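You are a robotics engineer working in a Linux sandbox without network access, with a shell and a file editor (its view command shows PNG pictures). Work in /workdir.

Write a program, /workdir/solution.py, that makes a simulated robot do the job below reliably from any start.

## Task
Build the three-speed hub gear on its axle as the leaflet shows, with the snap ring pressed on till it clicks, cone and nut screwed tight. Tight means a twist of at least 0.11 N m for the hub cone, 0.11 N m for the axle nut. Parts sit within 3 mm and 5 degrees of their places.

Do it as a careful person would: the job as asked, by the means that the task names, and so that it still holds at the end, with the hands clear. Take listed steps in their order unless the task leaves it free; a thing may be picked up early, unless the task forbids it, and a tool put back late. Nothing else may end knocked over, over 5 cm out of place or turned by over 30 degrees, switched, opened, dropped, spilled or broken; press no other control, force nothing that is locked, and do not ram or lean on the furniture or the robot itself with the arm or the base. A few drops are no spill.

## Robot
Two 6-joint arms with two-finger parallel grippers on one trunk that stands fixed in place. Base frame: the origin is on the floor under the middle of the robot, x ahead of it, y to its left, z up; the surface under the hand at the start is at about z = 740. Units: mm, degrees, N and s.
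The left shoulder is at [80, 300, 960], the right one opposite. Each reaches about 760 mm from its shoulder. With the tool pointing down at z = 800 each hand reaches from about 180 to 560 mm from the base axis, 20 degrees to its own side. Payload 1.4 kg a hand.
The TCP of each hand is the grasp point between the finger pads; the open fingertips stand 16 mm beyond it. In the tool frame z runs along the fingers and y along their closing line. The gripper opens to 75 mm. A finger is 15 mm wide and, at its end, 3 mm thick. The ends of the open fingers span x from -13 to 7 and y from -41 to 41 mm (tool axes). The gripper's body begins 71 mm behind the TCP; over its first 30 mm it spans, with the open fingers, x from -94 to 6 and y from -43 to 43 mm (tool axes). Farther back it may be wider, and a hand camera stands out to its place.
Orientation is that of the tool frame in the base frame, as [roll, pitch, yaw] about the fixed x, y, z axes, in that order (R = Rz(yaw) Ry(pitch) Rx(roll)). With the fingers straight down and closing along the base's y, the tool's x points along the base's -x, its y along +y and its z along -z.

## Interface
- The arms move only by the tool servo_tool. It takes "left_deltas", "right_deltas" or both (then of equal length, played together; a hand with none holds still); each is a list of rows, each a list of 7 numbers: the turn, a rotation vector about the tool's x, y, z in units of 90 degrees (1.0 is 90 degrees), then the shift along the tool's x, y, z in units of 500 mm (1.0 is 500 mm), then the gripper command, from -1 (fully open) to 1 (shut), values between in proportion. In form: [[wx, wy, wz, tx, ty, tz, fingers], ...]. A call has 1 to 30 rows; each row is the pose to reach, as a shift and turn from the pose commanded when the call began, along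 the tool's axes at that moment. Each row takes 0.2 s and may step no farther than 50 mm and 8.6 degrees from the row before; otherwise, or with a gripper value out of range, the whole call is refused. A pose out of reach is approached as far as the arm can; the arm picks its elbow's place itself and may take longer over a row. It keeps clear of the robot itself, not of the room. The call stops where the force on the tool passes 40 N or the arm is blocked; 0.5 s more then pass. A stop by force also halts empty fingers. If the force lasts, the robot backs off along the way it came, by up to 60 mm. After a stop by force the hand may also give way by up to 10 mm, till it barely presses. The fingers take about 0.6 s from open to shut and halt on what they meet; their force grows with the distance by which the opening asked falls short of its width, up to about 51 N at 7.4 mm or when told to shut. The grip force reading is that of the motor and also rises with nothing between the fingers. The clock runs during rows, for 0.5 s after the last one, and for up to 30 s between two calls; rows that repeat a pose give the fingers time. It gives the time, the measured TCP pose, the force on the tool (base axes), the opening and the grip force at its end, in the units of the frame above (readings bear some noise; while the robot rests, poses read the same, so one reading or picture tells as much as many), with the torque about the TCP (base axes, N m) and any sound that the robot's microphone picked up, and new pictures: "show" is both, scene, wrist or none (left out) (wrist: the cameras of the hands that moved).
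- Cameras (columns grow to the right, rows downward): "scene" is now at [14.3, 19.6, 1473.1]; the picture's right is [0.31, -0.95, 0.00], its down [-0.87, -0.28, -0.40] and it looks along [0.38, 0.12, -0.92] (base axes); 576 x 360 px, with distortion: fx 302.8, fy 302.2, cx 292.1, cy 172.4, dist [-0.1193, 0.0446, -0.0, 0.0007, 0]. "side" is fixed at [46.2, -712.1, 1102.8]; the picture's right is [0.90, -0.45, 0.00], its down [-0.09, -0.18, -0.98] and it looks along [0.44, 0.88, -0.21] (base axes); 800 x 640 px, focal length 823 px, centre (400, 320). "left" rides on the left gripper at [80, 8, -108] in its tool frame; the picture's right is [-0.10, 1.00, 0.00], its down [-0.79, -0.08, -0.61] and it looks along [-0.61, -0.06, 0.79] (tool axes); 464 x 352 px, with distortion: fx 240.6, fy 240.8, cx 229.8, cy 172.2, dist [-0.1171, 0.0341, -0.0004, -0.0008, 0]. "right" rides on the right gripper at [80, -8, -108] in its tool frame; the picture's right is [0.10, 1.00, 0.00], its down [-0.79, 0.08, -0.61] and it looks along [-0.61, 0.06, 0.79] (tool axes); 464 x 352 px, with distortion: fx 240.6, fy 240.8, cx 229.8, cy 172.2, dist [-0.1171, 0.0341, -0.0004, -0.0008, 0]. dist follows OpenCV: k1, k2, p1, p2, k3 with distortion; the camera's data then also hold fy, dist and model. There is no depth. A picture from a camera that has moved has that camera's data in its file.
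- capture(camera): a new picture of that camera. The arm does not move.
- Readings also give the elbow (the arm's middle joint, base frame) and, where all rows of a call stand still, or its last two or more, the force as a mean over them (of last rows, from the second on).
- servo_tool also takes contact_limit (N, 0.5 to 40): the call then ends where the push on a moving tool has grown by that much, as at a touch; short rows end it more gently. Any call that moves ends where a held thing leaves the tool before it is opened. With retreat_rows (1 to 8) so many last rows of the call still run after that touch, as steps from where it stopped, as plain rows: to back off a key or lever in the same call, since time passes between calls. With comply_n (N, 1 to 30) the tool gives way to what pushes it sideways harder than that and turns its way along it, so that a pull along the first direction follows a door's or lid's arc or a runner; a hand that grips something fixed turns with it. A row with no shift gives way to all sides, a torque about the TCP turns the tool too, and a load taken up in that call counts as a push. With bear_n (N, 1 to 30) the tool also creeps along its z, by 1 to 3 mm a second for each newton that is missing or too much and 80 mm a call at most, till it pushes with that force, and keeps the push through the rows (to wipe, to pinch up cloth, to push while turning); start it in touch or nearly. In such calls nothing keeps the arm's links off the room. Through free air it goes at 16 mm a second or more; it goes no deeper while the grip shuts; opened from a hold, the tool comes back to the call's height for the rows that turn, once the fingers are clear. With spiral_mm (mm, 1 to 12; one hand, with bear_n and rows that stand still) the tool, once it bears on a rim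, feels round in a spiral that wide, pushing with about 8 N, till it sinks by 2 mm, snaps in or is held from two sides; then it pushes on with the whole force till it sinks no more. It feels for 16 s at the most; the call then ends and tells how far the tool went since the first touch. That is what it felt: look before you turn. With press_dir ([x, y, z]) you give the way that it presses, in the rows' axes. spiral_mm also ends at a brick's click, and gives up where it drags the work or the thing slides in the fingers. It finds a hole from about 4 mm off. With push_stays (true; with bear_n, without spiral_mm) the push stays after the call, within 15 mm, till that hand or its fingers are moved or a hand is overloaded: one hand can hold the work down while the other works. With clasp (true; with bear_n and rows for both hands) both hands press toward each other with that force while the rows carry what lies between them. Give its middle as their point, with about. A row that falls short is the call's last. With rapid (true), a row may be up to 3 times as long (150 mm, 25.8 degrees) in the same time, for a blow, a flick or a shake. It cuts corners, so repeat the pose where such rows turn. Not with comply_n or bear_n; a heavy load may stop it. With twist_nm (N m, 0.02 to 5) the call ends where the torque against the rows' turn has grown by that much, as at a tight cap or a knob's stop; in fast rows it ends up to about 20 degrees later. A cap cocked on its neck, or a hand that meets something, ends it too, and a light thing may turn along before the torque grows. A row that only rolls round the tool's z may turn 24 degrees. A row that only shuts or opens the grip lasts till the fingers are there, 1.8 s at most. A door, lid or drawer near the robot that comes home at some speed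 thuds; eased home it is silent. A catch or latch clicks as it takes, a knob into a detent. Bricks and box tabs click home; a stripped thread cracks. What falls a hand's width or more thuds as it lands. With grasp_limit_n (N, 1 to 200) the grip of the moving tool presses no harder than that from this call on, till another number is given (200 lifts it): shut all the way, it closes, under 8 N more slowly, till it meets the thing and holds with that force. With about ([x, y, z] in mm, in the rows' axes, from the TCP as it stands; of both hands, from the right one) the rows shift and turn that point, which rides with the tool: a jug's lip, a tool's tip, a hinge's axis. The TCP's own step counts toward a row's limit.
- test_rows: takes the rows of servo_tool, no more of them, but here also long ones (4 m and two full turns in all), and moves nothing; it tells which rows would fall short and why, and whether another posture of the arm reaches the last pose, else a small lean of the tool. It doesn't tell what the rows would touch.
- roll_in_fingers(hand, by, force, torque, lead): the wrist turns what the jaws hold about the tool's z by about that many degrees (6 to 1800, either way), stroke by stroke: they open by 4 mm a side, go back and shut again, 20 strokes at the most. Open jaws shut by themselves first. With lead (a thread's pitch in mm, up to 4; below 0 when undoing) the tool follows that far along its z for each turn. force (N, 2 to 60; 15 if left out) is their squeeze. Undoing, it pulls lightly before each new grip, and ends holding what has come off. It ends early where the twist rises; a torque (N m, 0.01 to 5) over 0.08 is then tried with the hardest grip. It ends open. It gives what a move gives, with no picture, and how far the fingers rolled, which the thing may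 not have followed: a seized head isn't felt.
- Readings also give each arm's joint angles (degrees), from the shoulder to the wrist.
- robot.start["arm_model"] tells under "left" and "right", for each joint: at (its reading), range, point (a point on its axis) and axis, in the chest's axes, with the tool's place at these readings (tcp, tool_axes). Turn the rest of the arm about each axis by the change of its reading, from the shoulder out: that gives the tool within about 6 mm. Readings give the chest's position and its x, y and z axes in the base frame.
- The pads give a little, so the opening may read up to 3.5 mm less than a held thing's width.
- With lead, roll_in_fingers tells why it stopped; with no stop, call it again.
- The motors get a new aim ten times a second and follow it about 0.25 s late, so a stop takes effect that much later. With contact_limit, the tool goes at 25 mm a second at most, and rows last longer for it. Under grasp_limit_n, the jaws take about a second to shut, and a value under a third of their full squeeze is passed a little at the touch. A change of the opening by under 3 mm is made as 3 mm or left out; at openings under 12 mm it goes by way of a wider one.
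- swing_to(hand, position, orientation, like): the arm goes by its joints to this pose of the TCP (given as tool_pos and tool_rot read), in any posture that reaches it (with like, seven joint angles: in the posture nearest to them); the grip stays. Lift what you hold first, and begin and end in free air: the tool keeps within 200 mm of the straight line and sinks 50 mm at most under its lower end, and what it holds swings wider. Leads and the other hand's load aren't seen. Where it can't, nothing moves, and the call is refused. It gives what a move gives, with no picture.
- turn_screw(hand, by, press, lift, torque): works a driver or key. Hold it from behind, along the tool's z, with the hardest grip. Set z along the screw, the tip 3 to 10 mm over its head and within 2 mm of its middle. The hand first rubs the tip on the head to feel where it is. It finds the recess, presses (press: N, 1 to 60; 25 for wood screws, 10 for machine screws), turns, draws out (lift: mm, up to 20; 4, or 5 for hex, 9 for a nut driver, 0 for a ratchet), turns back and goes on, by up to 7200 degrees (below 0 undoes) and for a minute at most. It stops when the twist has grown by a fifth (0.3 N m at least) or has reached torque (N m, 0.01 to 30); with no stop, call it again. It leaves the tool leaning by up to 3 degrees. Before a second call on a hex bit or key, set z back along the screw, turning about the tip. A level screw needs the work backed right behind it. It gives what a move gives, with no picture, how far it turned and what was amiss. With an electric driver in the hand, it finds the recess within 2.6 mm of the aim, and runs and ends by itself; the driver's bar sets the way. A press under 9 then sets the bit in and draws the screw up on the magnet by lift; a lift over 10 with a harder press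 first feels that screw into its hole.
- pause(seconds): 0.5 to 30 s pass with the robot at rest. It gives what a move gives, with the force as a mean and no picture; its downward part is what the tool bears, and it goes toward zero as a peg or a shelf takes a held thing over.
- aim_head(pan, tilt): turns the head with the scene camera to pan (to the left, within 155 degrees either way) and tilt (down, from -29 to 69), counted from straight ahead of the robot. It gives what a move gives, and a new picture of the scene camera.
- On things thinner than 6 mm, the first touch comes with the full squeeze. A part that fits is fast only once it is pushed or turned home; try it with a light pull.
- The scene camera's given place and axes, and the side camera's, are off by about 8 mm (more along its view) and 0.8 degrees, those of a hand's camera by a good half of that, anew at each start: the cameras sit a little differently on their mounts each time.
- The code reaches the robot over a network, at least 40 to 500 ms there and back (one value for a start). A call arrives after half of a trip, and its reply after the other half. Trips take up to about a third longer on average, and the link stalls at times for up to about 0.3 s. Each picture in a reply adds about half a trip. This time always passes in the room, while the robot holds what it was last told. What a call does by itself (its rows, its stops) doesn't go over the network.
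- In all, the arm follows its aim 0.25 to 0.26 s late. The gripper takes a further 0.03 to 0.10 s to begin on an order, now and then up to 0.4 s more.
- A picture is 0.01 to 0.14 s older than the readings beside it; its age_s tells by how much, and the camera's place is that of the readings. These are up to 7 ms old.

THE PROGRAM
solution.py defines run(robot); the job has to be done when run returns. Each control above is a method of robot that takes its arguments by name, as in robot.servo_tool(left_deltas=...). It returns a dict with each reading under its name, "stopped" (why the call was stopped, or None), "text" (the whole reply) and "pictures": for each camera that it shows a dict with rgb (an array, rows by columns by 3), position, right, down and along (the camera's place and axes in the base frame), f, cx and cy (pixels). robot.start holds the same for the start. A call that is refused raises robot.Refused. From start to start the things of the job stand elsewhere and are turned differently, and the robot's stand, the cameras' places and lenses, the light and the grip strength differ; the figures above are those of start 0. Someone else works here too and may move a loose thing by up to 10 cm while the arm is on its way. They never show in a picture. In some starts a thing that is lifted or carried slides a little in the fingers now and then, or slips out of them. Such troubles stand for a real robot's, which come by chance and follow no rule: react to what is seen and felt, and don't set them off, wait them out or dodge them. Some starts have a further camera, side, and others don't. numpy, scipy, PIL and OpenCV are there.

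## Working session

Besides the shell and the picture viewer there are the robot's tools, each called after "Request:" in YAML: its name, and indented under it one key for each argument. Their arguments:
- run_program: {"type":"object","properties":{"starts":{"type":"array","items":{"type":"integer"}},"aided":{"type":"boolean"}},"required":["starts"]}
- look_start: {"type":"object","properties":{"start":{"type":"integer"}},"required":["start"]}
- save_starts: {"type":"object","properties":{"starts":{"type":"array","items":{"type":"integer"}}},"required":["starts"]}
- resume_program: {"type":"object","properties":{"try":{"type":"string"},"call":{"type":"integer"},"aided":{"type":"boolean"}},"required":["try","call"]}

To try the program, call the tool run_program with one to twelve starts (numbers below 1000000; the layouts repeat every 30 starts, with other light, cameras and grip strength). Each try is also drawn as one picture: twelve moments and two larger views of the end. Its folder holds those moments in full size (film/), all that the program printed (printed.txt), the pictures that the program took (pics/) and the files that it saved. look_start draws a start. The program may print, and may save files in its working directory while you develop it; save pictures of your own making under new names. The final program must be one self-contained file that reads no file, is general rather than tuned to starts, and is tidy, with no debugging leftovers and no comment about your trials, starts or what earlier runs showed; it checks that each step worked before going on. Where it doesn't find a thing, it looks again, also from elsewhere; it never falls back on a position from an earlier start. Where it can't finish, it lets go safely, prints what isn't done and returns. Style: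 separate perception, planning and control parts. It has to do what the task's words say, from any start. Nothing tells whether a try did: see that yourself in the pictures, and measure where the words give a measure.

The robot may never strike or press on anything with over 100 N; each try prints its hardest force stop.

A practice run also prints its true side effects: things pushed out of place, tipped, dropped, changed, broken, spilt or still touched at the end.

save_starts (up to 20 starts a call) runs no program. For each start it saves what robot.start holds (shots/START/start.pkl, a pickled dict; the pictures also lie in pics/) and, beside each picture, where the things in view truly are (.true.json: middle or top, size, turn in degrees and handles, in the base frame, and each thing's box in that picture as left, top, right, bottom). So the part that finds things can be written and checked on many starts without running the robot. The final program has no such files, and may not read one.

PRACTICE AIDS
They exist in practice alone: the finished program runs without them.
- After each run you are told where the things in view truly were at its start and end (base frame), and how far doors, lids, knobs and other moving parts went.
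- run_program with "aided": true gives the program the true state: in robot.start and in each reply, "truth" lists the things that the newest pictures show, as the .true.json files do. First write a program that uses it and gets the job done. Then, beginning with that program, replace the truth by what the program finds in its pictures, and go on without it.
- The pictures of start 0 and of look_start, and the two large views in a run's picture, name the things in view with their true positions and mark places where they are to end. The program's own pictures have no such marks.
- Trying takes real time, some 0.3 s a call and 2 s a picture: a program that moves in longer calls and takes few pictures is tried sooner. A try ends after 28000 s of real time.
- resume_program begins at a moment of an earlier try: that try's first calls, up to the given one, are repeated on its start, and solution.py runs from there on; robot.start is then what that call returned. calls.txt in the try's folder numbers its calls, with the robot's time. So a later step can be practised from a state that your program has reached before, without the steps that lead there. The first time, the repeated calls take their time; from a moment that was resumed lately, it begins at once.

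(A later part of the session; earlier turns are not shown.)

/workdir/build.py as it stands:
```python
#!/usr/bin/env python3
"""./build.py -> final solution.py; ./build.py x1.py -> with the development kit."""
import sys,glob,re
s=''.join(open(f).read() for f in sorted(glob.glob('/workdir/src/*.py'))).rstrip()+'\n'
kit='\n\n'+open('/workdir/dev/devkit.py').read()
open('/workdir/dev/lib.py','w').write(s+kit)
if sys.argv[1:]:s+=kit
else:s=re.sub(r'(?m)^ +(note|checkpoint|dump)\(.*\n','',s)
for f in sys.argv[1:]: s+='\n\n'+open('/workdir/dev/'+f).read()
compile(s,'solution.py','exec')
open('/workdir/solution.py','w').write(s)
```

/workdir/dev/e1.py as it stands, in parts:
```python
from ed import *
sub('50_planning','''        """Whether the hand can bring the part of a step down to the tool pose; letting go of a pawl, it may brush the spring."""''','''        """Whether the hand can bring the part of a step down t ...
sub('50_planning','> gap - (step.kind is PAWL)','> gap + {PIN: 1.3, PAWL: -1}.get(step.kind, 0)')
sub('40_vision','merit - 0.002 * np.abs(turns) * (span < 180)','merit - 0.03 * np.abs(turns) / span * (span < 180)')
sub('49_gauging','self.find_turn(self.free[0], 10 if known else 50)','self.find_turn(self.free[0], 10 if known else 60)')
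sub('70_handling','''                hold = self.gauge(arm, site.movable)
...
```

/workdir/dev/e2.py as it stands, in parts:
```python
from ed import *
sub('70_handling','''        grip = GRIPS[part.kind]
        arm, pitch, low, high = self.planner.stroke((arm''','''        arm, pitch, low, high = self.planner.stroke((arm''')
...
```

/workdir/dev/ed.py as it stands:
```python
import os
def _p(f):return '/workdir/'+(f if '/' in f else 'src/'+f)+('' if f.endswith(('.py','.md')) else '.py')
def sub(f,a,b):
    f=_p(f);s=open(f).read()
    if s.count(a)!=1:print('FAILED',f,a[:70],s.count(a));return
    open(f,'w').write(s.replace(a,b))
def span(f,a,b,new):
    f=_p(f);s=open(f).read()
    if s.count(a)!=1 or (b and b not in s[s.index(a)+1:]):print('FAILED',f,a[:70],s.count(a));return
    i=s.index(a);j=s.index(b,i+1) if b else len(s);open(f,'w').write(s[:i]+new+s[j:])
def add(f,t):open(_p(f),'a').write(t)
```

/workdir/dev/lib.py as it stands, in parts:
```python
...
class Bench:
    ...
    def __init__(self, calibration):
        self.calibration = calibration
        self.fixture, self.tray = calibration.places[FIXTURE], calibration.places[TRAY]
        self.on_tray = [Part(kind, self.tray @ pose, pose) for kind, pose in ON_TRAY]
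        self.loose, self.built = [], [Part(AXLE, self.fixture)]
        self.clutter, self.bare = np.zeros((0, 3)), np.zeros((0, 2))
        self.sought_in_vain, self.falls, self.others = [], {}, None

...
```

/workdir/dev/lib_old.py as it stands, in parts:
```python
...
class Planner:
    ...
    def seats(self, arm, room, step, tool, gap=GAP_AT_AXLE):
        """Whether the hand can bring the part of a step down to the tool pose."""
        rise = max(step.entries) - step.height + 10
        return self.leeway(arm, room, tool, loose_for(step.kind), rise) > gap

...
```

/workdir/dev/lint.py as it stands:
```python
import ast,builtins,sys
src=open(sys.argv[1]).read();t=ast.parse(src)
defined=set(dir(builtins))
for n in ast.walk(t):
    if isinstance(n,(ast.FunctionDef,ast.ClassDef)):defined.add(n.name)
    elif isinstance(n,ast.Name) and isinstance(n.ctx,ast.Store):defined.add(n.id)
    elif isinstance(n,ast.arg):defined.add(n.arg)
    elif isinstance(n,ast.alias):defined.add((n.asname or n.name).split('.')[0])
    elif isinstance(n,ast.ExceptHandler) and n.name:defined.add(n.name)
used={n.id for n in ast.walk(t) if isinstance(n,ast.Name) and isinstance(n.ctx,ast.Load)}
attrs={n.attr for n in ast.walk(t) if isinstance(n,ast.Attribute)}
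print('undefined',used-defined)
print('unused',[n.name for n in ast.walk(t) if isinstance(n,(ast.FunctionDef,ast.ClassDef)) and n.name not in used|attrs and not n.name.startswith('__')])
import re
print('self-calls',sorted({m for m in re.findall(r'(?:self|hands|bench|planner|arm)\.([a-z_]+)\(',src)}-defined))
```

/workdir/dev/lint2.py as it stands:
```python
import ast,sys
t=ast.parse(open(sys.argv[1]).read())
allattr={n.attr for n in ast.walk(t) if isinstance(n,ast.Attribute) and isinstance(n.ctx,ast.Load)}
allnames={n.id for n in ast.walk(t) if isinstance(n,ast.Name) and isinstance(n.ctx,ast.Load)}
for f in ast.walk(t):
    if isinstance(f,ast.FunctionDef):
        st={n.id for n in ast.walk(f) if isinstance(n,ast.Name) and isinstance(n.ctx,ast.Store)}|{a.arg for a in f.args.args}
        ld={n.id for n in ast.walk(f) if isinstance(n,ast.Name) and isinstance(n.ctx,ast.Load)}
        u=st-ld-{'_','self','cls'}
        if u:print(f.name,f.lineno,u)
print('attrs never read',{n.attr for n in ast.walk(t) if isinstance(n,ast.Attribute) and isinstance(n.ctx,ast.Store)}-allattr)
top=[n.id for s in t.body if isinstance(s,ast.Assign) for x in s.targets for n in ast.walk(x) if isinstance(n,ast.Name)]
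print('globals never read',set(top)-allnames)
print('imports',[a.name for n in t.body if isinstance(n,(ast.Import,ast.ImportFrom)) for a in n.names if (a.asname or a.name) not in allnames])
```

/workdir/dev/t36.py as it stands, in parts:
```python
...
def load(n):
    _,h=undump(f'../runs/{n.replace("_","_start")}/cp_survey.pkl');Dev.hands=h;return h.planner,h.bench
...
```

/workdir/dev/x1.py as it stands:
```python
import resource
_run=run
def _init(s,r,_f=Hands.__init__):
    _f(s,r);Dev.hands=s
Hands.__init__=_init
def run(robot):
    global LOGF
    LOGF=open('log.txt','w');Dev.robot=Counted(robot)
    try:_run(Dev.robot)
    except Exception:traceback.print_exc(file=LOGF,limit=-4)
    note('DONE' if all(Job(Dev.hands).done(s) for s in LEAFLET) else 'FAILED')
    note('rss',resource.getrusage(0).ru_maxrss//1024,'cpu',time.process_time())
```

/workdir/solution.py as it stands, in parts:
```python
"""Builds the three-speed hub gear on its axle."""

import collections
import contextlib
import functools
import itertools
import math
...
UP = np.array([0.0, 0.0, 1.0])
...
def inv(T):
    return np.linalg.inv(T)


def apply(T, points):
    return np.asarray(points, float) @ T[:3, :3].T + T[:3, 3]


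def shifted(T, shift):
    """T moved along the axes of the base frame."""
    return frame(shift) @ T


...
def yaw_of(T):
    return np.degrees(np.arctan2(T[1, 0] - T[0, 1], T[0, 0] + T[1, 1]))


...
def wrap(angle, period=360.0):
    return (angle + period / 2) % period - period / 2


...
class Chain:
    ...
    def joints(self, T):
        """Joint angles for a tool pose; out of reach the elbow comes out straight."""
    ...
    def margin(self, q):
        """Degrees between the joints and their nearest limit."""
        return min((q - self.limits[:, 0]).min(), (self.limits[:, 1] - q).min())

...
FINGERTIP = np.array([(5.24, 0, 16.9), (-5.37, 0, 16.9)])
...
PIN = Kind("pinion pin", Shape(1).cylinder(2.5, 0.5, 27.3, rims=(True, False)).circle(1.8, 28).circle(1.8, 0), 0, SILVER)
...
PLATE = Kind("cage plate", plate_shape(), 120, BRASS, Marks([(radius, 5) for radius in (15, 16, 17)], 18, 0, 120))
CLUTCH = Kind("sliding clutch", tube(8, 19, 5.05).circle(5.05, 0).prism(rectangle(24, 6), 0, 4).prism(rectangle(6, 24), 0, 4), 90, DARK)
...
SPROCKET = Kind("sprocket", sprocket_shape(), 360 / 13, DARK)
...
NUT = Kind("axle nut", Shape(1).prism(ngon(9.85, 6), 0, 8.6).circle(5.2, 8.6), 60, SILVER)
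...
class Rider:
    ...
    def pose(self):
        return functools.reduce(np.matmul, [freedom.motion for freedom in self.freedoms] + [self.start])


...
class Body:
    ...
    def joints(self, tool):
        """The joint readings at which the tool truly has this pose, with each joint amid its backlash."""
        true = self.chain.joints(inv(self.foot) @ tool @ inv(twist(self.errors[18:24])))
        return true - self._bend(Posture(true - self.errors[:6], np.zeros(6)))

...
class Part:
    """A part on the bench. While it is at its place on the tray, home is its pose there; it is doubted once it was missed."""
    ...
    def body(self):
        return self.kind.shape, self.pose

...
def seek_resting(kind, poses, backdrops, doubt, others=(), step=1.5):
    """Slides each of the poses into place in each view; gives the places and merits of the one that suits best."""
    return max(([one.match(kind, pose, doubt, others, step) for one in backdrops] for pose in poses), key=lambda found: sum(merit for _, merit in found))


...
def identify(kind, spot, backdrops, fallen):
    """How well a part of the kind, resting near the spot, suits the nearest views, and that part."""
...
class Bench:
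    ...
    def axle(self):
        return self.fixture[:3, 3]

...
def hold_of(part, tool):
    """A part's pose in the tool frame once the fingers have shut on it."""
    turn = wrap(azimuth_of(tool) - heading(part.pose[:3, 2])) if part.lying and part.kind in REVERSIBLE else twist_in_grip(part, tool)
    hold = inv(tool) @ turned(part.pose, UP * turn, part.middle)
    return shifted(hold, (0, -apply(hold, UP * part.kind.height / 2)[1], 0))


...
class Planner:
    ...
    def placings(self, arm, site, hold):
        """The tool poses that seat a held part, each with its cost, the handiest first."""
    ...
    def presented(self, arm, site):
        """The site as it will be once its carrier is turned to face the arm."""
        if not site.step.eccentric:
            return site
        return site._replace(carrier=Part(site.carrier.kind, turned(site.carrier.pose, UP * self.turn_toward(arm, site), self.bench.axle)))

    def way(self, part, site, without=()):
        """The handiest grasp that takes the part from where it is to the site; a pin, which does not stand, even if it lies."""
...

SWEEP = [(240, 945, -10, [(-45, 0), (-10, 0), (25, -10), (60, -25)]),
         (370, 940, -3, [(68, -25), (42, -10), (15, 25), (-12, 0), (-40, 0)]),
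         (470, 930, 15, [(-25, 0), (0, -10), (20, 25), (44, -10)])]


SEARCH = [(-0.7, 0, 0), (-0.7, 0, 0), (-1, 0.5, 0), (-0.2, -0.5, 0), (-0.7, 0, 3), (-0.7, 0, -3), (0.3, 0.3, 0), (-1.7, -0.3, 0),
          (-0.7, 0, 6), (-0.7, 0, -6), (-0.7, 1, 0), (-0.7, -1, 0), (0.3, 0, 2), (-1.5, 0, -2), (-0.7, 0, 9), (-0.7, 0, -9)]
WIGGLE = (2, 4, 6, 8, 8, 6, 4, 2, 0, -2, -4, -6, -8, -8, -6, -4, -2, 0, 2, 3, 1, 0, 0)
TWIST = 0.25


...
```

```bash
cd /workdir; cat src/10_geometry.py src/20_kinematics.py src/32_models.py src/34_parts.py
```

```text
# ---------------------------------------------------------------------------
# Geometry: millimetres and degrees, poses as 4 x 4 matrices
# ---------------------------------------------------------------------------

TABLE = 740.0
UP = np.array([0.0, 0.0, 1.0])


def rot(vector):
    """Rotation matrix of a rotation vector."""
    return cv2.Rodrigues(np.radians(np.asarray(vector, float)))[0]


def rotvec(R):
    """Rotation vector of a rotation matrix."""
    w = np.array([R[2, 1] - R[1, 2], R[0, 2] - R[2, 0], R[1, 0] - R[0, 1]]) / 2
    sine, cosine = np.linalg.norm(w), (np.trace(R) - 1) / 2
    if sine < 1e-4 and cosine < 0:
        return np.degrees(cv2.Rodrigues(R)[0].ravel())
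    return np.degrees(w * (np.arctan2(sine, cosine) / sine if sine > 1e-12 else 1))


def frame(position=(0, 0, 0), R=None):
    T = np.eye(4)
    T[:3, 3] = position
    if R is not None:
        T[:3, :3] = R
    return T


def twist(x):
    """Pose of a shift x[:3] and a rotation vector x[3:]."""
    return frame(x[:3], rot(x[3:6]))


def untwist(T):
    return np.r_[T[:3, 3], rotvec(T[:3, :3])]


def inv(T):
    return np.linalg.inv(T)


def apply(T, points):
    return np.asarray(points, float) @ T[:3, :3].T + T[:3, 3]


def shifted(T, shift):
    """T moved along the axes of the base frame."""
    return frame(shift) @ T


def raised(T, height):
    return shifted(T, UP * height)


def turned(T, vector, about):
    """T turned by a rotation vector about a point of the base frame."""
    return frame(about, rot(vector)) @ frame(-np.asarray(about, float)) @ T


def between(A, B, part):
    """The pose that lies the given part of the way from A to B."""
    R = A[:3, :3] @ rot(rotvec(A[:3, :3].T @ B[:3, :3]) * part)
    return frame(A[:3, 3] + (B[:3, 3] - A[:3, 3]) * part, R)


def upright(position, yaw=0.0):
    return frame(position, rot(UP * yaw))


def leaning(position, azimuth, pitch):
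    """Tool pose with a level closing line, the fingers leaning out by pitch toward azimuth."""
    return frame(position, rot(UP * azimuth) @ rot((0, -pitch, 0)) @ np.diag([-1.0, 1.0, -1.0]))


def heading(vector):
    return np.degrees(np.arctan2(vector[1], vector[0]))


def direction(azimuth):
    return rot(UP * azimuth)[:, 0]


def yaw_of(T):
    return np.degrees(np.arctan2(T[1, 0] - T[0, 1], T[0, 0] + T[1, 1]))


def tilt_of(T):
    return np.degrees(np.arccos(np.clip(T[2, 2], -1, 1)))


def azimuth_of(tool):
    return heading(tool[:3, 1]) - 90


def pitch_of(tool):
    return np.degrees(np.arctan2(tool[:3, 2] @ direction(azimuth_of(tool)), -tool[2, 2]))


def wrap(angle, period=360.0):
    return (angle + period / 2) % period - period / 2


def norm(vector):
    return float(np.linalg.norm(vector))


def unit(vector):
    return vector / norm(vector)


def ngon(radius, corners, phase=0.0, centre=(0, 0)):
    angles = np.radians(phase) + np.arange(corners) * 2 * np.pi / corners
    return np.c_[np.cos(angles), np.sin(angles)] * radius + centre


def rectangle(length, width, centre=(0, 0), yaw=0.0):
    corners = np.array([[1, 1], [-1, 1], [-1, -1], [1, -1]]) * (length / 2, width / 2)
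    return corners @ rot(UP * yaw)[:2, :2].T + centre


# ---------------------------------------------------------------------------
# Kinematics
# ---------------------------------------------------------------------------

class Chain:
    """Nominal kinematics of one arm. Joints: swivel, shoulder, elbow, wrist pitch, yaw and roll."""

    AXES = (2, 1, 1, 1, 0, 2)
    MASSES = np.array([0.0, 1.47, 0.98, 0.47, 0.40, 0.70])

    def __init__(self, model, chest):
        real = [i for i, axis in enumerate(model["axis"]) if norm(axis) > 0.5]
        points = np.array(model["point"])[real] + chest
        axes = np.array(model["axis"])[real]
        tool = frame(np.array(model["tcp"]) + chest, rot(rotvec(np.array(model["tool_axes"]).T)))
        wrist = points[5] + axes[5] * np.dot(points[4] - points[5], axes[5])
        self.base = np.r_[points[0, :2], points[1, 2]]
        self.links = np.zeros((6, 3))
        self.links[0] = self.base
        self.links[1, 0] = norm(points[1] - self.base)
        self.links[2:5, 2] = [norm(points[2] - points[1]), norm(points[3] - points[2]), norm(wrist - points[3])]
        self.tip = -apply(inv(tool), wrist)
        self.centres = np.r_[self.links[1:] / 2, [UP * 0.45 * self.tip[2]]]
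        at = self.joints(tool)
        signs = np.sign([np.dot(T[:3, k], a) for T, k, a in zip(self.frames(at), self.AXES, axes)])
        travel = np.array(model["range"])[real] - np.array(model["at"])[real, None]
        self.limits = np.sort(at[:, None] + signs[:, None] * travel, axis=1)
        self.limits[2, 0] = 0.0

    def frames(self, q):
        """Frames of the six links and of the tool."""
        T, out = np.eye(4), []
        for link, axis, angle in zip(self.links, self.AXES, np.radians(q)):
            i, j = (axis + 1) % 3, (axis + 2) % 3
            step = frame(link)
            step[i, i] = step[j, j] = math.cos(angle)
            step[j, i] = math.sin(angle)
            step[i, j] = -step[j, i]
            T = T @ step
            out.append(T)
        return np.array(out + [T @ frame(self.tip)])

    def tool(self, q):
        return self.frames(q)[6]

    def joints(self, T):
        """Joint angles for a tool pose; out of reach the elbow comes out straight."""
        wrist = T[:3, 3] - T[:3, :3] @ self.tip - self.base
        swivel = math.atan2(wrist[1], wrist[0])
        cos, sin = math.cos(swivel), math.sin(swivel)
        ahead, aside = cos * T[0] + sin * T[1], cos * T[1] - sin * T[0]
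        lean = math.atan2(ahead[2], T[2, 2]) % (2 * math.pi)
        upper, fore, hand = self.links[2:5, 2]
        out = math.hypot(wrist[0], wrist[1]) - self.links[1, 0] - hand * math.sin(lean)
        up = wrist[2] - hand * math.cos(lean)
        elbow = math.acos(min(1, max(-1, (out ** 2 + up ** 2 - upper ** 2 - fore ** 2) / (2 * upper * fore))))
        shoulder = math.atan2(out, up) - math.atan2(fore * math.sin(elbow), upper + fore * math.cos(elbow))
        yaw = -math.asin(min(1, max(-1, aside[2])))
        return np.degrees([swivel, shoulder, elbow, lean - shoulder - elbow, yaw, math.atan2(aside[0], aside[1])])

    def margin(self, q):
        """Degrees between the joints and their nearest limit."""
        return min((q - self.limits[:, 0]).min(), (self.limits[:, 1] - q).min())

    def axes(self, frames):
        return frames[np.arange(6), :3, self.AXES]

    def gravity(self, q):
        """Torque (N m) of the arm's own weight about each joint."""
        frames = self.frames(q)
        centres = np.einsum("nij,nj->ni", frames[:6, :3, :3], self.centres) + frames[:6, :3, 3]
        mass = np.cumsum(self.MASSES[::-1])[::-1]
        moment = np.cumsum((centres * self.MASSES[:, None])[::-1], axis=0)[::-1] - mass[:, None] * frames[:6, :3, 3]
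        axes = self.axes(frames)
        return 9.81e-3 * (moment[:, 0] * axes[:, 1] - moment[:, 1] * axes[:, 0])

    def torques(self, q, force, moment=(0, 0, 0)):
        """Joint torques (N m) with which the TCP exerts a force and a moment."""
        frames = self.frames(q)
        levers = (frames[6, :3, 3] - frames[:6, :3, 3]) / 1000
        return (self.axes(frames) * (np.cross(levers, force) + moment)).sum(1)


CAMERA = (80, 0, -108)


def mirrored(points, opening):
    """Points of one finger (y counted from its pad), placed on both fingers."""
    return [(np.array(points, float) + (0, opening / 2, 0)) * (1, side, 1) for side in (1, -1)]


def finger_outline(opening):
    """The edges of the fingers that the hand's own camera sees."""
    shape = Shape(2)
    for chain in ([(4.87, 0, 16.45), (4.87, 3.34, 16.45), (5.57, 7.77, -11.25), (5.51, 23.16, -48)],
                  [(5.58, 3.36, -50), (4.87, 0, 16.45), (-5.98, 0, 14.33), (-20.68, 0.5, 0),
                   (-40.42, 1.86, -22), (-56.06, 2.78, -40)]):
        for points in mirrored(chain, opening):
            for start, end in zip(points, points[1:]):
                shape.line(start, end)
    return shape


def box(x, y, z):
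    return list(itertools.product(x, y, z))


@functools.lru_cache(maxsize=None)
def hand_shape(opening, with_camera=True):
    """The gripper's bodies in the tool frame."""
    sections = [[(front, inner, z), (front, outer, z), (back, rear, z), (back, inner, z)] for z, front, back, inner, outer, rear in
                ((16.9, 5.24, -5.37, 0, 3.34, 2.72), (-11.25, 5.53, -30.8, 1.3, 7.77, 8.38), (-48, 5.54, -66.1, 3.3, 23.2, 22.4))]
    shape = Outline(2)
    for corners in (sections[0] + sections[1], sections[1] + sections[2], box((-92, 6), (3, 24), (-70, -48))):
        for finger in mirrored(corners, opening):
            shape.solid(finger)
    for tip, middle, root in zip(*(mirrored(section, opening) for section in sections)):
        for start, end in (*zip(tip, np.roll(tip, 1, 0)), *zip(tip, middle), *zip(middle, (middle + root) / 2)):
            shape.line(start, end)
    shape.solid(box((-94, 6), (-45, 45), (-130, -56)))
    if with_camera:
        shape.solid(apply(frame(CAMERA, rot((0, -37.7, 0))), box((-22, 22), (-30, 30), (-27, 1))))
        shape.solid(box((-25, 90), (-25, 25), (-140, -115))).solid(box((-78, 12), (-35, 35), (-205, -130)))
    return shape


FINGERTIP = np.array([(5.24, 0, 16.9), (-5.37, 0, 16.9)])
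FINGER_END = box((-5.37, 5.24), (0, 3.3), (16.9,))
PEDESTAL = Shape().solid(box((-160, 166), (-422, 422), (841, 899)))
KEEP_OUT = Shape().solid(box((0, 185), (-440, 440), (825, 915)))
FIXTURE = (Shape(2.5).prism(rectangle(64, 96), 0, 7.25).prism(rectangle(39.5, 39.5), 7.25, 28.2)
           .cylinder(12.76, 28.2, 40.8).cylinder(8.6, 40.8, 59).cylinder(8.57, 59, 69.6, rims=(False, True))
           .cylinder(4.67, 69.6, 145, rims=(False, False)).circle(3.66, 146.7))
FIXTURE_BASE = Shape().solid(box((-32, 32), (-48, 48), (0, 7.25))).solid(box((-19.7, 19.7), (-19.7, 19.7), (7, 28.2)))
FIXTURE_FITTINGS = Shape().cylinder(12, 28, 70).cylinder(4.7, 70, 147)
for bolt in rectangle(40.1, 74.3):
    FIXTURE.circle(4.9, 11.45, bolt)
    FIXTURE_FITTINGS.cylinder(4.9, 7.25, 11.45, bolt)


def tube(radius, height, bore, spacing=1.0):
    return Shape(spacing).cylinder(radius, 0, height).circle(bore, height)


PIN_HOLES = ngon(16.05, 3)
PAWL_SLOTS = ngon(17.7, 2, 90)
SNAP_BORE = 18


def cage_shape():
    shape = Shape().cylinder(28, 0, 5).cylinder(23.6, 5, 18).circle(9.1, 18).circle(9.1, 0)
    for hole in PIN_HOLES:
        shape.circle(2.7, 18, hole)
    return shape


def plate_shape():
    shape = tube(22, 5, 5.35, 1.5)
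    for hole in PIN_HOLES:
        shape.circle(2.8, 5, hole)
    return shape


def gear_ring_shape():
    shape = Shape().cylinder(28, 0, 33.8).cylinder(24, 33.8, 40).circle(10.9, 40)
    for slot in PAWL_SLOTS:
        shape.outline(rectangle(13.2, 6.1, slot), 40)
    return shape


def sprocket_shape():
    tooth = np.array([(22.9, -3.4), (29.3, -1.7), (29.3, 1.7), (22.9, 3.4)])
    teeth = np.concatenate([tooth @ rot(UP * (7 + k * 360 / 13))[:2, :2].T for k in range(13)])
    shape = Shape(1.5).outline(teeth, 4.05).circle(18, 5)
    return shape.cylinder(22, 0, 5, rims=(False, False), flanks=False).cylinder(29.3, 1, 4, rims=(False, False), flanks=False)


def pawl_shape():
    half = np.array([(3.35, -2.5), (6, -0.45), (6, 2.5)])
    return Shape(1).prism(np.r_[half, -half], 0, 14)


def ball_ring_shape():
    return Shape().cylinder(29, 0, 19).cylinder(27.7, 19, 20, rims=(False, False), flanks=False).circle(14.9, 20)


def driver_shape():
    return (Shape().cylinder(13.8, 0, 9.7).cylinder(21.5, 9.7, 13.3).cylinder(17.55, 13.3, 26, rims=(True, False))
            .circle(17.55, 27.5).circle(12.4, 27.5).circle(5.1, 0))


def cone_shape():
    return (Shape(1).cylinder(10.1, 0, 2.2, rims=(False, False)).cylinder(12.3, 2.2, 13.7)
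            .circle(4.5, 13.7).circle(11.1, 0.9).circle(5.1, 0))


Marks = collections.namedtuple("Marks", "rings width phase period")
Marks.__doc__ = "Holes, grooves or lugs: circles (radius and height) that run through them, and their width, bearing and spacing in degrees."
LUGS = Marks([(16.6, 4), (17.1, 4)], 10, 0, 120)
BRASS, DARK, SILVER, BLUE = "brass", "dark", "silver", "blue"


class Kind:
    """A kind of part: its shape, the turn after which it looks the same (0 if round), and its colour."""

    def __init__(self, name, shape, period, colour, marks=None):
        self.name, self.shape, self.period, self.colour, self.marks = name, shape, period, colour, marks
        corners = np.concatenate(shape.hulls)
        self.height, self.radius = corners[:, 2].max(), np.hypot(*corners[:, :2].T).max()
        self.flat, self.edge_count = bool(self.height < 6), len(shape.edges(np.array([200, 0, 0]))[0])
        self.shows_at = self.height * (0.85 if colour == SILVER else 0.5)


AXLE = Kind("axle", FIXTURE, 180, SILVER)
CAGE = Kind("planet cage", cage_shape(), 120, BRASS, Marks([(radius, 18) for radius in (15, 16, 17)], 18, 0, 120))
PIN = Kind("pinion pin", Shape(1).cylinder(2.5, 0.5, 27.3, rims=(True, False)).circle(1.8, 28).circle(1.8, 0), 0, SILVER)
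PINION = Kind("planet pinion", tube(8, 10, 2.7), 0, DARK)
PLATE = Kind("cage plate", plate_shape(), 120, BRASS, Marks([(radius, 5) for radius in (15, 16, 17)], 18, 0, 120))
CLUTCH = Kind("sliding clutch", tube(8, 19, 5.05).circle(5.05, 0).prism(rectangle(24, 6), 0, 4).prism(rectangle(6, 24), 0, 4), 90, DARK)
GEAR_RING = Kind("gear ring", gear_ring_shape(), 180, SILVER, Marks([(radius, 40) for radius in (16.7, 17.7, 18.7)], 42, 90, 180))
SPRING = Kind("clutch spring", Shape(1).cylinder(6.7, 0.7, 17.3), 0, BLUE)
PAWL = Kind("pawl", pawl_shape(), 180, DARK)
BALL_RING = Kind("ball ring", ball_ring_shape(), 0, DARK)
DRIVER = Kind("sprocket driver", driver_shape(), 120, SILVER, Marks([(17.3, height) for height in (15.5, 18, 20.5, 23, 25)], 14, 0, 120))
SPROCKET = Kind("sprocket", sprocket_shape(), 360 / 13, DARK)
SNAP_RING = Kind("snap ring", Shape().cylinder(21.95, 0.5, 4.5).circle(SNAP_BORE, 4.5), 0, BLUE)
RACE = Kind("ball race", Shape(1).cylinder(11.8, 0.5, 4).circle(5.6, 4), 0, BRASS)
CONE = Kind("hub cone", cone_shape(), 0, DARK)
NUT = Kind("axle nut", Shape(1).prism(ngon(9.85, 6), 0, 8.6).circle(5.2, 8.6), 60, SILVER)

PARTS_LIST = collections.Counter({CAGE: 1, PIN: 3, PINION: 3, PLATE: 1, CLUTCH: 1, GEAR_RING: 1, SPRING: 1, PAWL: 2,
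                                  BALL_RING: 1, DRIVER: 1, SPROCKET: 1, SNAP_RING: 1, RACE: 1, CONE: 1, NUT: 1})
TOPPLED = {PIN: [90], PINION: [90], SPRING: [90], PAWL: [90], NUT: [90], CAGE: [180], CLUTCH: [100, 180],
           GEAR_RING: [90, 180], BALL_RING: [90], DRIVER: [52, 107, 180], CONE: [90, 180]}
UNSTEADY, REVERSIBLE = (PIN, PINION, SPRING, PAWL), (PIN, PINION, SPRING, NUT)
BORES = {kind: Shape().cylinder(radius, 2, 3) for kind, radius in ((PLATE, 4), (SPROCKET, 15.5), (SNAP_RING, 17), (RACE, 4.5))}
ON_TRAY = [(PIN, upright((-62, 95, 10))), (PIN, upright((-62, 55, 10))), (PIN, upright((-62, 15, 10))),
           (PLATE, upright((-5, 80.2, 20), 40)), (SPROCKET, upright((15.2, -5.2, 20), 10)),
           (SNAP_RING, upright((45.2, -88.5, 20))), (RACE, upright((-17.3, -85.8, 20)))]
TRAY = Shape(2.5).prism(rectangle(164, 240.4), 0, 10).prism(rectangle(28, 230.6, (-62, 0)), 10, 16)
for (kind, pose), radius in zip(ON_TRAY[3:], (11, 20, 19, 8)):
    TRAY.cylinder(radius, 10, 20, pose[:2, 3], rims=(False, False), flanks=False)
TRAY_FITTINGS = Shape().cylinder(6, 10, 22, (55, 80)).solid(box((-66, -58), (-88, -24), (15, 16)))


def loaded_tray(contents=ON_TRAY, spacing=2.5):
    """The tray with the parts that it holds."""
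    shape = Shape(spacing).join(TRAY, np.eye(4))
    for kind, pose in contents:
        shape.join(kind.shape, pose)
    return shape
```

```bash
cd /workdir/dev; grep -ln "\.calibration" *.py | tr '\n' ' '; cat > e3.py <<'E'
from ed import *
sub('48_survey','''        self.calibration = calibration
        self.fixture''','''        self.fixture''')
E
./py e3.py; cd ..; ./build.py x1.py; rm -f runs/07[01]*/cp_over*; rm -rf runs/070*/pics; df -h . | tail -1
```

```text
lib.py lib_old.py t13.py t15.py /dev/vda        252G   59G   23G  72% /
```

Request:
run_program:
  starts: [277,279,280,281,282,287,291,292,296,298]

```text
start 277: the simulator could not run this start; take another

start 279: the simulator could not run this start; take another

start 280: the simulator could not run this start; take another

start 281: the simulator could not run this start; take another

start 282: the simulator could not run this start; take another

start 287: the simulator could not run this start; take another

start 291: the simulator could not run this start; take another

start 292: the simulator could not run this start; take another

start 296: the simulator could not run this start; take another

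start 298: the simulator could not run this start; take another
```

```bash
cd /workdir; df -h . /tmp | tail -2; free -m; ls -d runs/07[3-9]* 2>/dev/null; for d in runs/073*; do echo "$d $(ls $d | wc -l) $(tail -1 $d/log.txt 2>/dev/null | cut -c1-120) $(stat -c %y $d/log.txt 2>/dev/null | cut -c12-19)"; done; ps aux --sort=-rss | head -8 | cut -c1-200
```

```text
/dev/vda        252G   59G   23G  73% /
/dev/vda        252G   59G   23G  73% /
               total        used        free      shared  buff/cache   available
Mem:            3984         390        2832          13        1005        3593
Swap:              0           0           0
runs/073_start277
runs/073_start279
runs/073_start280
runs/073_start281
runs/073_start282
runs/073_start287
runs/073_start291
runs/073_start292
runs/073_start296
runs/073_start298
runs/073_start277 7    c150 way planet cage left 47.0 -3.3 3.4 20:17:50
runs/073_start279 7    c150 way planet cage right 47.0 2.7 2.7 20:18:08
runs/073_start280 6  18:45:49
runs/073_start281 7    c150 way planet cage left 47.0 3.4 0.8 20:18:05
runs/073_start282 13 checkpoint over1_156 call 156 t 5412 20:15:47
runs/073_start287 7    c150 way planet cage left 47.0 40.0 0.1 20:18:06
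runs/073_start291 7    c150 detour planet pinion left 48.0 12.9 [442.8 440.6 756.7] 0.0 30.8 20:18:08
runs/073_start292 7    c134 way planet cage right 47.0 0.4 3.6 20:17:49
runs/073_start296 7    c142 detour hub cone right 45.0 -32.9 [389.8  45.5 759.7] 0.0 40.8 20:16:34
runs/073_start298 7    c138 detour clutch spring right 45.0 62.9 [418.2 129.1 763. ] 0.0 30 20:18:09
USER       PID %CPU %MEM    VSZ   RSS TTY      STAT START   TIME COMMAND
root         1  0.6  0.3  69200 16172 ?        S<Ll Dec26   7:37 /process_api --firecracker-init --addr 0.0.0.0:2024 --max-ws-buffer-size 32768 --block-local-connections --log-vsock-port 5002 --contro
agent    22183  0.0  0.1   7112  4196 ?        R    20:18   0:00 ps aux --sort=-rss
agent    22185  0.0  0.0   7696  3344 ?        S    20:18   0:00 cut -c1-200
agent    22085  0.0  0.0   6016  3208 ?        S    20:18   0:00 bash /dev/fd/3
agent      445  0.0  0.0   6016  3196 ?        Ss   Dec26   0:01 bash /dev/fd/3
agent    22184  0.0  0.0   7696  3168 ?        S    20:18   0:00 head -8
```

```bash
cd /workdir; for d in runs/073*; do echo "$d $(grep checkpoint $d/log.txt | tr '\n' ';' | cut -c1-150) pics $(ls $d/pics | wc -l) first $(ls -tr $d/pics | head -1 | xargs -I{} stat -c %y $d/pics/{} | cut -c12-19)"; done; ls -l --time-style=full-iso runs/073_start282/pics | awk '{print substr($7,1,8),$9}' | grep png | awk 'NR%4==1' | tr '\n' ' '; ls -l --time-style=full-iso runs/073_start280 | cut -c24-; grep -h "checkpoint survey" runs/071*/log.txt | head -3; dmesg 2>/dev/null | tail -3
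```

```text
runs/073_start277 checkpoint survey call 150 t 5476; pics 92 first 00:00:00
runs/073_start279 checkpoint survey call 150 t 5526; pics 92 first 00:00:00
runs/073_start280  pics 92 first 00:00:00
runs/073_start281 checkpoint survey call 150 t 5502; pics 92 first 00:00:00
runs/073_start282 checkpoint survey call 126 t 168;checkpoint over1_156 call 156 t 5412; pics 94 first 00:00:00
runs/073_start287 checkpoint survey call 150 t 5517; pics 92 first 00:00:00
runs/073_start291 checkpoint survey call 150 t 5530; pics 92 first 00:00:00
runs/073_start292 checkpoint survey call 134 t 5461; pics 84 first 00:00:00
runs/073_start296 checkpoint survey call 142 t 245; pics 88 first 00:00:00
runs/073_start298 checkpoint survey call 138 t 5486; pics 86 first 00:00:00
00:00:00 000_left.png 00:00:00 006_left.png 00:00:00 020_left.png 00:00:00 034_left.png 00:00:00 048_left.png 00:00:00 064_right.png 00:00:00 078_right.png 00:00:00 092_right.png 00:00:00 112_left.png 00:00:00 133_right.png 00:00:00 157_left.png 00:00:00 179_right.png 
t        0 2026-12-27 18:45:49.843116496 +0000 log.txt
t     8136 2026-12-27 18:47:47.887120810 +0000 moves.txt
t     4096 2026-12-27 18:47:45.726717981 +0000 pics
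t        0 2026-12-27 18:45:49.487864189 +0000 printed.txt
t   163536 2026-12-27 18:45:49.196968586 +0000 solution.py
t 20694984 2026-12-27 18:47:47.963120813 +0000 survey.pkl
checkpoint survey call 150 t 372
checkpoint survey call 130 t 304
checkpoint survey call 150 t 315
```

```bash
cd /workdir; rm -rf runs/073*/pics runs/073*/*.pkl; ./build.py; awk 'length>143{print FNR": "$0}' solution.py; grep -niE "trial|debug|todo|earlier run|practice|truth|open\(|pickle" solution.py
```

```text
1317:     return max(([one.match(kind, pose, doubt, others, step) for one in backdrops] for pose in poses), key=lambda found: sum(merit for _, merit in found))
1355:     for one, (start, _) in zip(backdrops, seek_resting(kind, poses, backdrops, 6 + (0.4 if leaning else 0.2) * kind.radius, step=1 + leaning / 2)):
1394:             best = max(best, (merit.max() / (len(near) + 0.5) * (0.5 if kind is PIN else 0.8), Part(kind, shifted(pose, cells[merit.argmax()] - spot))), key=lambda one: one[0])
1410:     guesses = [identify(kind, spot, backdrops, kind in falls) for kind in kinds for spot in spots(kind, patches, fixture, tray) if within_reach(spot)]
1645:         finalists = [likeliest(kind.shape, poses[first:], self.views, others, np.subtract(penalties, covers)[first:]) for first in (-len(slides), 0)]
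1762:             return min((pose @ upright((0, 0, 0), teeth * kind.period) for teeth in range(13)), key=lambda one: abs(wrap(yaw_of(one) - lugs, 120)))
1830:     azimuths = yaw_of(part.pose) + phase + np.add.outer(np.arange(0, 359.9, step), (0, -10, 10, -20, 20) if anyhow and part.kind is NUT else 0).ravel()
1918:         return arm.chain.margin(joints) > margin and joints[2] > 2.5 * margin + 5 and all(np.abs(joints - one).max() > 2.5 * margin for one in arm.barred)
1961:                 count += any(one.kind.shape.hides(apply(inv(one.pose), part.middle[None]), apply(inv(one.pose), eye), 3)[0] for one in self.bench.built)
1980:         """Whether the hand can bring the part of a step down to the tool pose; with a pin it needs play, with a pawl it may brush the spring."""
2001:             options += [(cost + more, arm, pick, place) for more, place in self.placings(arm, self.presented(arm, site), hold_of(part, pick))[:1]]
2050:         return [one for one in self.bench.loose if way and one is not part and self.leeway(way.arm, Room([one.body]), way.pick, way.opening, HOVER) < 3]
2183:             tools = (leaning(target - direction(azimuth) * (short + back) + UP * rise, azimuth, pitch) for rise in (0, 30) for back in (0, 30, 60))
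2195:             options.append((min(across, 0.9) / (distance + 60) * (1 + abs(aside) / 200 + down / 400), shifted(tool, eye - (tool @ arm.body.mount)[:3, 3])))
2523:             keyed_otherwise = part.kind in (PLATE, SPROCKET) and not way.anyhow and abs(wrap(yaw_of(part.pose) - yaw_of(before.pose), 120)) > 12
2814:         points = apply(arm.goal, FINGERTIP if arm.load is None else np.r_[FINGERTIP, apply(arm.hold, np.concatenate(arm.load.kind.shape.hulls))])
```

```bash
cd /workdir; cp solution.py /tmp/before.py; cd dev; cat > e4.py <<'E'
from ed import *
def brk(f,a,b,indent):
    sub(f,a+' '+b,a+'\n'+' '*indent+b)
brk('48_survey','for one in backdrops] for pose in poses),','key=lambda found: sum(merit',15)
sub('48_survey','''    for one, (start, _) in zip(backdrops, seek_resting(kind, poses, backdrops, 6 + (0.4 if leaning else 0.2) * kind.radius, step=1 + leaning / 2)):
''','''    doubt = 6 + (0.4 if leaning else 0.2) * kind.radius
    for one, (start, _) in zip(backdrops, seek_resting(kind, poses, backdrops, doubt, step=1 + leaning / 2)):
''')
sub('48_survey','''            best = max(best, (merit.max() / (len(near) + 0.5) * (0.5 if kind is PIN else 0.8), Part(kind, shifted(pose, cells[merit.argmax()] - spot))), key=lambda one: one[0])
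''','''            score = merit.max() / (len(near) + 0.5) * (0.5 if kind is PIN else 0.8)
            best = max(best, (score, Part(kind, shifted(pose, cells[merit.argmax()] - spot))), key=lambda one: one[0])
''')
brk('48_survey','guesses = [identify(kind, spot, backdrops, kind in falls)','for kind in kinds for spot',15)
brk('49_gauging','np.subtract(penalties, covers)[first:])','for first in',21)
brk('49_gauging','for teeth in range(13)),','key=lambda one: abs(wrap(yaw_of(one) - lugs',23)
sub('50_planning','''    azimuths = yaw_of(part.pose) + phase + np.add.outer(np.arange(0, 359.9, step), (0, -10, 10, -20, 20) if anyhow and part.kind is NUT else 0).ravel()
''','''    off_square = (0, -10, 10, -20, 20) if anyhow and part.kind is NUT else 0
    azimuths = yaw_of(part.pose) + phase + np.add.outer(np.arange(0, 359.9, step), off_square).ravel()
''')
sub('50_planning','''        return arm.chain.margin(joints) > margin and joints[2] > 2.5 * margin + 5 and all(np.abs(joints - one).max() > 2.5 * margin for one in arm.barred)
''','''        return (arm.chain.margin(joints) > margin and joints[2] > 2.5 * margin + 5
                and all(np.abs(joints - one).max() > 2.5 * margin for one in arm.barred))
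''')
brk('50_planning','apply(inv(one.pose), eye), 3)[0]','for one in self.bench.built)',29)
sub('50_planning','"""Whether the hand can bring the part of a step down to the tool pose; with a pin it needs play, with a pawl it may brush the spring."""','''"""Whether the hand can bring the part of a step down to the tool pose.
        With a pin it needs play; with a pawl it may brush the spring."""''')
sub('50_planning','''            options += [(cost + more, arm, pick, place) for more, place in self.placings(arm, self.presented(arm, site), hold_of(part, pick))[:1]]
''','''            placings = self.placings(arm, self.presented(arm, site), hold_of(part, pick))
            options += [(cost + more, arm, pick, place) for more, place in placings[:1]]
''')
brk('50_planning','return [one for one in self.bench.loose','if way and one is not part and self.leeway',16)
brk('50_planning','+ UP * rise, azimuth, pitch)','for rise in (0, 30)',21)
sub('50_planning','''            options.append((min(across, 0.9) / (distance + 60) * (1 + abs(aside) / 200 + down / 400), shifted(tool, eye - (tool @ arm.body.mount)[:3, 3])))
''','''            merit = min(across, 0.9) / (distance + 60) * (1 + abs(aside) / 200 + down / 400)
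            options.append((merit, shifted(tool, eye - (tool @ arm.body.mount)[:3, 3])))
''')
sub('70_handling','''            keyed_otherwise = part.kind in (PLATE, SPROCKET) and not way.anyhow and abs(wrap(yaw_of(part.pose) - yaw_of(before.pose), 120)) > 12
''','''            keyed_otherwise = (part.kind in (PLATE, SPROCKET) and not way.anyhow
                               and abs(wrap(yaw_of(part.pose) - yaw_of(before.pose), 120)) > 12)
''')
sub('70_handling','''        points = apply(arm.goal, FINGERTIP if arm.load is None else np.r_[FINGERTIP, apply(arm.hold, np.concatenate(arm.load.kind.shape.hulls))])
''','''        held = [] if arm.load is None else [apply(arm.hold, hull) for hull in arm.load.kind.shape.hulls]
        points = apply(arm.goal, np.concatenate([FINGERTIP, *held]))
''')
sub('70_handling','''(44, -10)])]


SEARCH''','''(44, -10)])]
SEARCH''')
sub('70_handling','''SWEEP = [''','''# Rings of views: reach, height, pitch, and the bearings of the arm with the turn of the hand at each.
SWEEP = [''')
sub('70_handling','''SEARCH = [''','''# Offsets (outward, across, turn) at which a part is tried in a fit, and the turns by which a keyed one is rocked there.
SEARCH = [''')
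sub('70_handling','''TWIST = 0.25
''','''# The torque (N m) at which a threaded part counts as tight.
TWIST = 0.25
''')
sub('00_head','"""Builds the three-speed hub gear on its axle."""','''"""Builds the three-speed hub gear on its axle.

Perception fits models of the fixture, the tray and the parts to the hand cameras' pictures, and learns the arms' errors
from them. Planning chooses grasps, clear ways and places to watch from. Control takes each part in the leaflet's order,
seats it with one hand while the other one watches, and checks it before going on.
"""''')
E
./py e4.py; cd ..; ./build.py; cd dev; python lint.py ../solution.py; python lint2.py ../solution.py; cd ..; diff /tmp/before.py solution.py | grep -c '^>'; python - <<'E'
import solution as s, numpy as np
print(type(s.CLUTCH.shape.hulls), [h.shape for h in s.CLUTCH.shape.hulls], np.concatenate([s.FINGERTIP,*[s.apply(np.eye(4),h) for h in s.CLUTCH.shape.hulls]]).shape, np.concatenate([s.FINGERTIP,*[]]).shape)
E
diff /tmp/before.py solution.py | grep '^>' | cut -c1-150; rm -rf __pycache__; cp solution.py final1.py; rm -rf runs/071*/pics; rm -f runs/07[01]*/[gn][0-9]*.pkl; df -h . | tail -1
```

```text
undefined set()
unused []
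self-calls []
attrs never read {'__doc__'}
globals never read set()
imports []
41
<class 'list'> [(48, 3), (8, 3), (8, 3)] (66, 3) (2, 3)
> """Builds the three-speed hub gear on its axle.
> 
> Perception fits models of the fixture, the tray and the parts to the hand cameras' pictures, and learns the arms' errors
> from them. Planning chooses grasps, clear ways and places to watch from. Control takes each part in the leaflet's order,
> seats it with one hand while the other one watches, and checks it before going on.
> """
>     return max(([one.match(kind, pose, doubt, others, step) for one in backdrops] for pose in poses),
>                key=lambda found: sum(merit for _, merit in found))
>     doubt = 6 + (0.4 if leaning else 0.2) * kind.radius
>     for one, (start, _) in zip(backdrops, seek_resting(kind, poses, backdrops, doubt, step=1 + leaning / 2)):
>             score = merit.max() / (len(near) + 0.5) * (0.5 if kind is PIN else 0.8)
>             best = max(best, (score, Part(kind, shifted(pose, cells[merit.argmax()] - spot))), key=lambda one: one[0])
>     guesses = [identify(kind, spot, backdrops, kind in falls)
>                for kind in kinds for spot in spots(kind, patches, fixture, tray) if within_reach(spot)]
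>         finalists = [likeliest(kind.shape, poses[first:], self.views, others, np.subtract(penalties, covers)[first:])
>                      for first in (-len(slides), 0)]
>             return min((pose @ upright((0, 0, 0), teeth * kind.period) for teeth in range(13)),
>                        key=lambda one: abs(wrap(yaw_of(one) - lugs, 120)))
>     off_square = (0, -10, 10, -20, 20) if anyhow and part.kind is NUT else 0
>     azimuths = yaw_of(part.pose) + phase + np.add.outer(np.arange(0, 359.9, step), off_square).ravel()
>         return (arm.chain.margin(joints) > margin and joints[2] > 2.5 * margin + 5
>                 and all(np.abs(joints - one).max() > 2.5 * margin for one in arm.barred))
>                 count += any(one.kind.shape.hides(apply(inv(one.pose), part.middle[None]), apply(inv(one.pose), eye), 3)[0]
>                              for one in self.bench.built)
>         """Whether the hand can bring the part of a step down to the tool pose.
>         With a pin it needs play; with a pawl it may brush the spring."""
>             placings = self.placings(arm, self.presented(arm, site), hold_of(part, pick))
>             options += [(cost + more, arm, pick, place) for more, place in placings[:1]]
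>         return [one for one in self.bench.loose
>                 if way and one is not part and self.leeway(way.arm, Room([one.body]), way.pick, way.opening, HOVER) < 3]
>             tools = (leaning(target - direction(azimuth) * (short + back) + UP * rise, azimuth, pitch)
>                      for rise in (0, 30) for back in (0, 30, 60))
>             merit = min(across, 0.9) / (distance + 60) * (1 + abs(aside) / 200 + down / 400)
>             options.append((merit, shifted(tool, eye - (tool @ arm.body.mount)[:3, 3])))
> # Rings of views: reach, height, pitch, and the bearings of the arm with the turn of the hand at each.
> # Offsets (outward, across, turn) at which a part is tried in a fit, and the turns by which a keyed one is rocked there.
> # The torque (N m) at which a threaded part counts as tight.
>             keyed_otherwise = (part.kind in (PLATE, SPROCKET) and not way.anyhow
>                                and abs(wrap(yaw_of(part.pose) - yaw_of(before.pose), 120)) > 12)
>         held = [] if arm.load is None else [apply(arm.hold, hull) for hull in arm.load.kind.shape.hulls]
>         points = apply(arm.goal, np.concatenate([FINGERTIP, *held]))
/dev/vda        252G   43G   39G  53% /
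```

Request:
run_program:
  starts: [307,309,310,311,312,317,321,322,326,328]

```text
start 307: the simulator could not run this start; take another

start 309: the simulator could not run this start; take another

start 310: the simulator could not run this start; take another

start 311: the simulator could not run this start; take another

start 312: the simulator could not run this start; take another

start 317: the simulator could not run this start; take another

start 321: the simulator could not run this start; take another

start 322: the simulator could not run this start; take another

start 326: the simulator could not run this start; take another

start 328: the simulator could not run this start; take another
```

```bash
cd /workdir; free -m; uptime; for d in runs/074*; do echo "$d files: $(ls $d | tr '\n' ' ') pics $(ls $d/pics | wc -l) last $(ls $d/pics | tail -1) dirtime $(stat -c %y $d/pics | cut -c12-19) :: $(cat $d/printed.txt | cut -c1-100 | head -3 | tr '\n' ' ')"; done; ps aux --sort=-rss | head -5 | cut -c1-160
```

```text
               total        used        free      shared  buff/cache   available
Mem:            3984         387        2856          13         976        3596
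Swap:              0           0           0
 20:58:54 up 21:01,  0 users,  load average: 6.96, 19.81, 20.82
runs/074_start307 files: pics printed.txt solution.py  pics 92 last 173_right.png dirtime 20:22:05 :: 
runs/074_start309 files: pics printed.txt solution.py  pics 92 last 175_right.png dirtime 20:22:20 :: 
runs/074_start310 files: pics printed.txt solution.py  pics 92 last 180_right.png dirtime 20:22:47 :: 
runs/074_start311 files: pics printed.txt solution.py  pics 92 last 174_right.png dirtime 20:22:10 :: 
runs/074_start312 files: pics printed.txt solution.py  pics 80 last 151_right.png dirtime 20:22:29 :: 
runs/074_start317 files: pics printed.txt solution.py  pics 92 last 177_right.png dirtime 20:22:22 :: 
runs/074_start321 files: pics printed.txt solution.py  pics 92 last 173_right.png dirtime 20:22:40 :: 
runs/074_start322 files: pics printed.txt solution.py  pics 84 last 157_right.png dirtime 20:22:30 :: 
runs/074_start326 files: pics printed.txt solution.py  pics 88 last 169_right.png dirtime 20:22:42 :: 
runs/074_start328 files: pics printed.txt solution.py  pics 86 last 162_right.png dirtime 20:22:34 :: 
USER       PID %CPU %MEM    VSZ   RSS TTY      STAT START   TIME COMMAND
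root         1  0.6  0.3  69284 16224 ?        S<Ll Dec26   7:58 /process_api --firecracker-init --addr 0.0.0.0:2024 --max-ws-buffer-size 32768 --block-local-co
agent    25268  0.0  0.1   7112  4228 ?        R    20:58   0:00 ps aux --sort=-rss
agent    25270  0.0  0.0   7696  3388 ?        S    20:58   0:00 cut -c1-160
```

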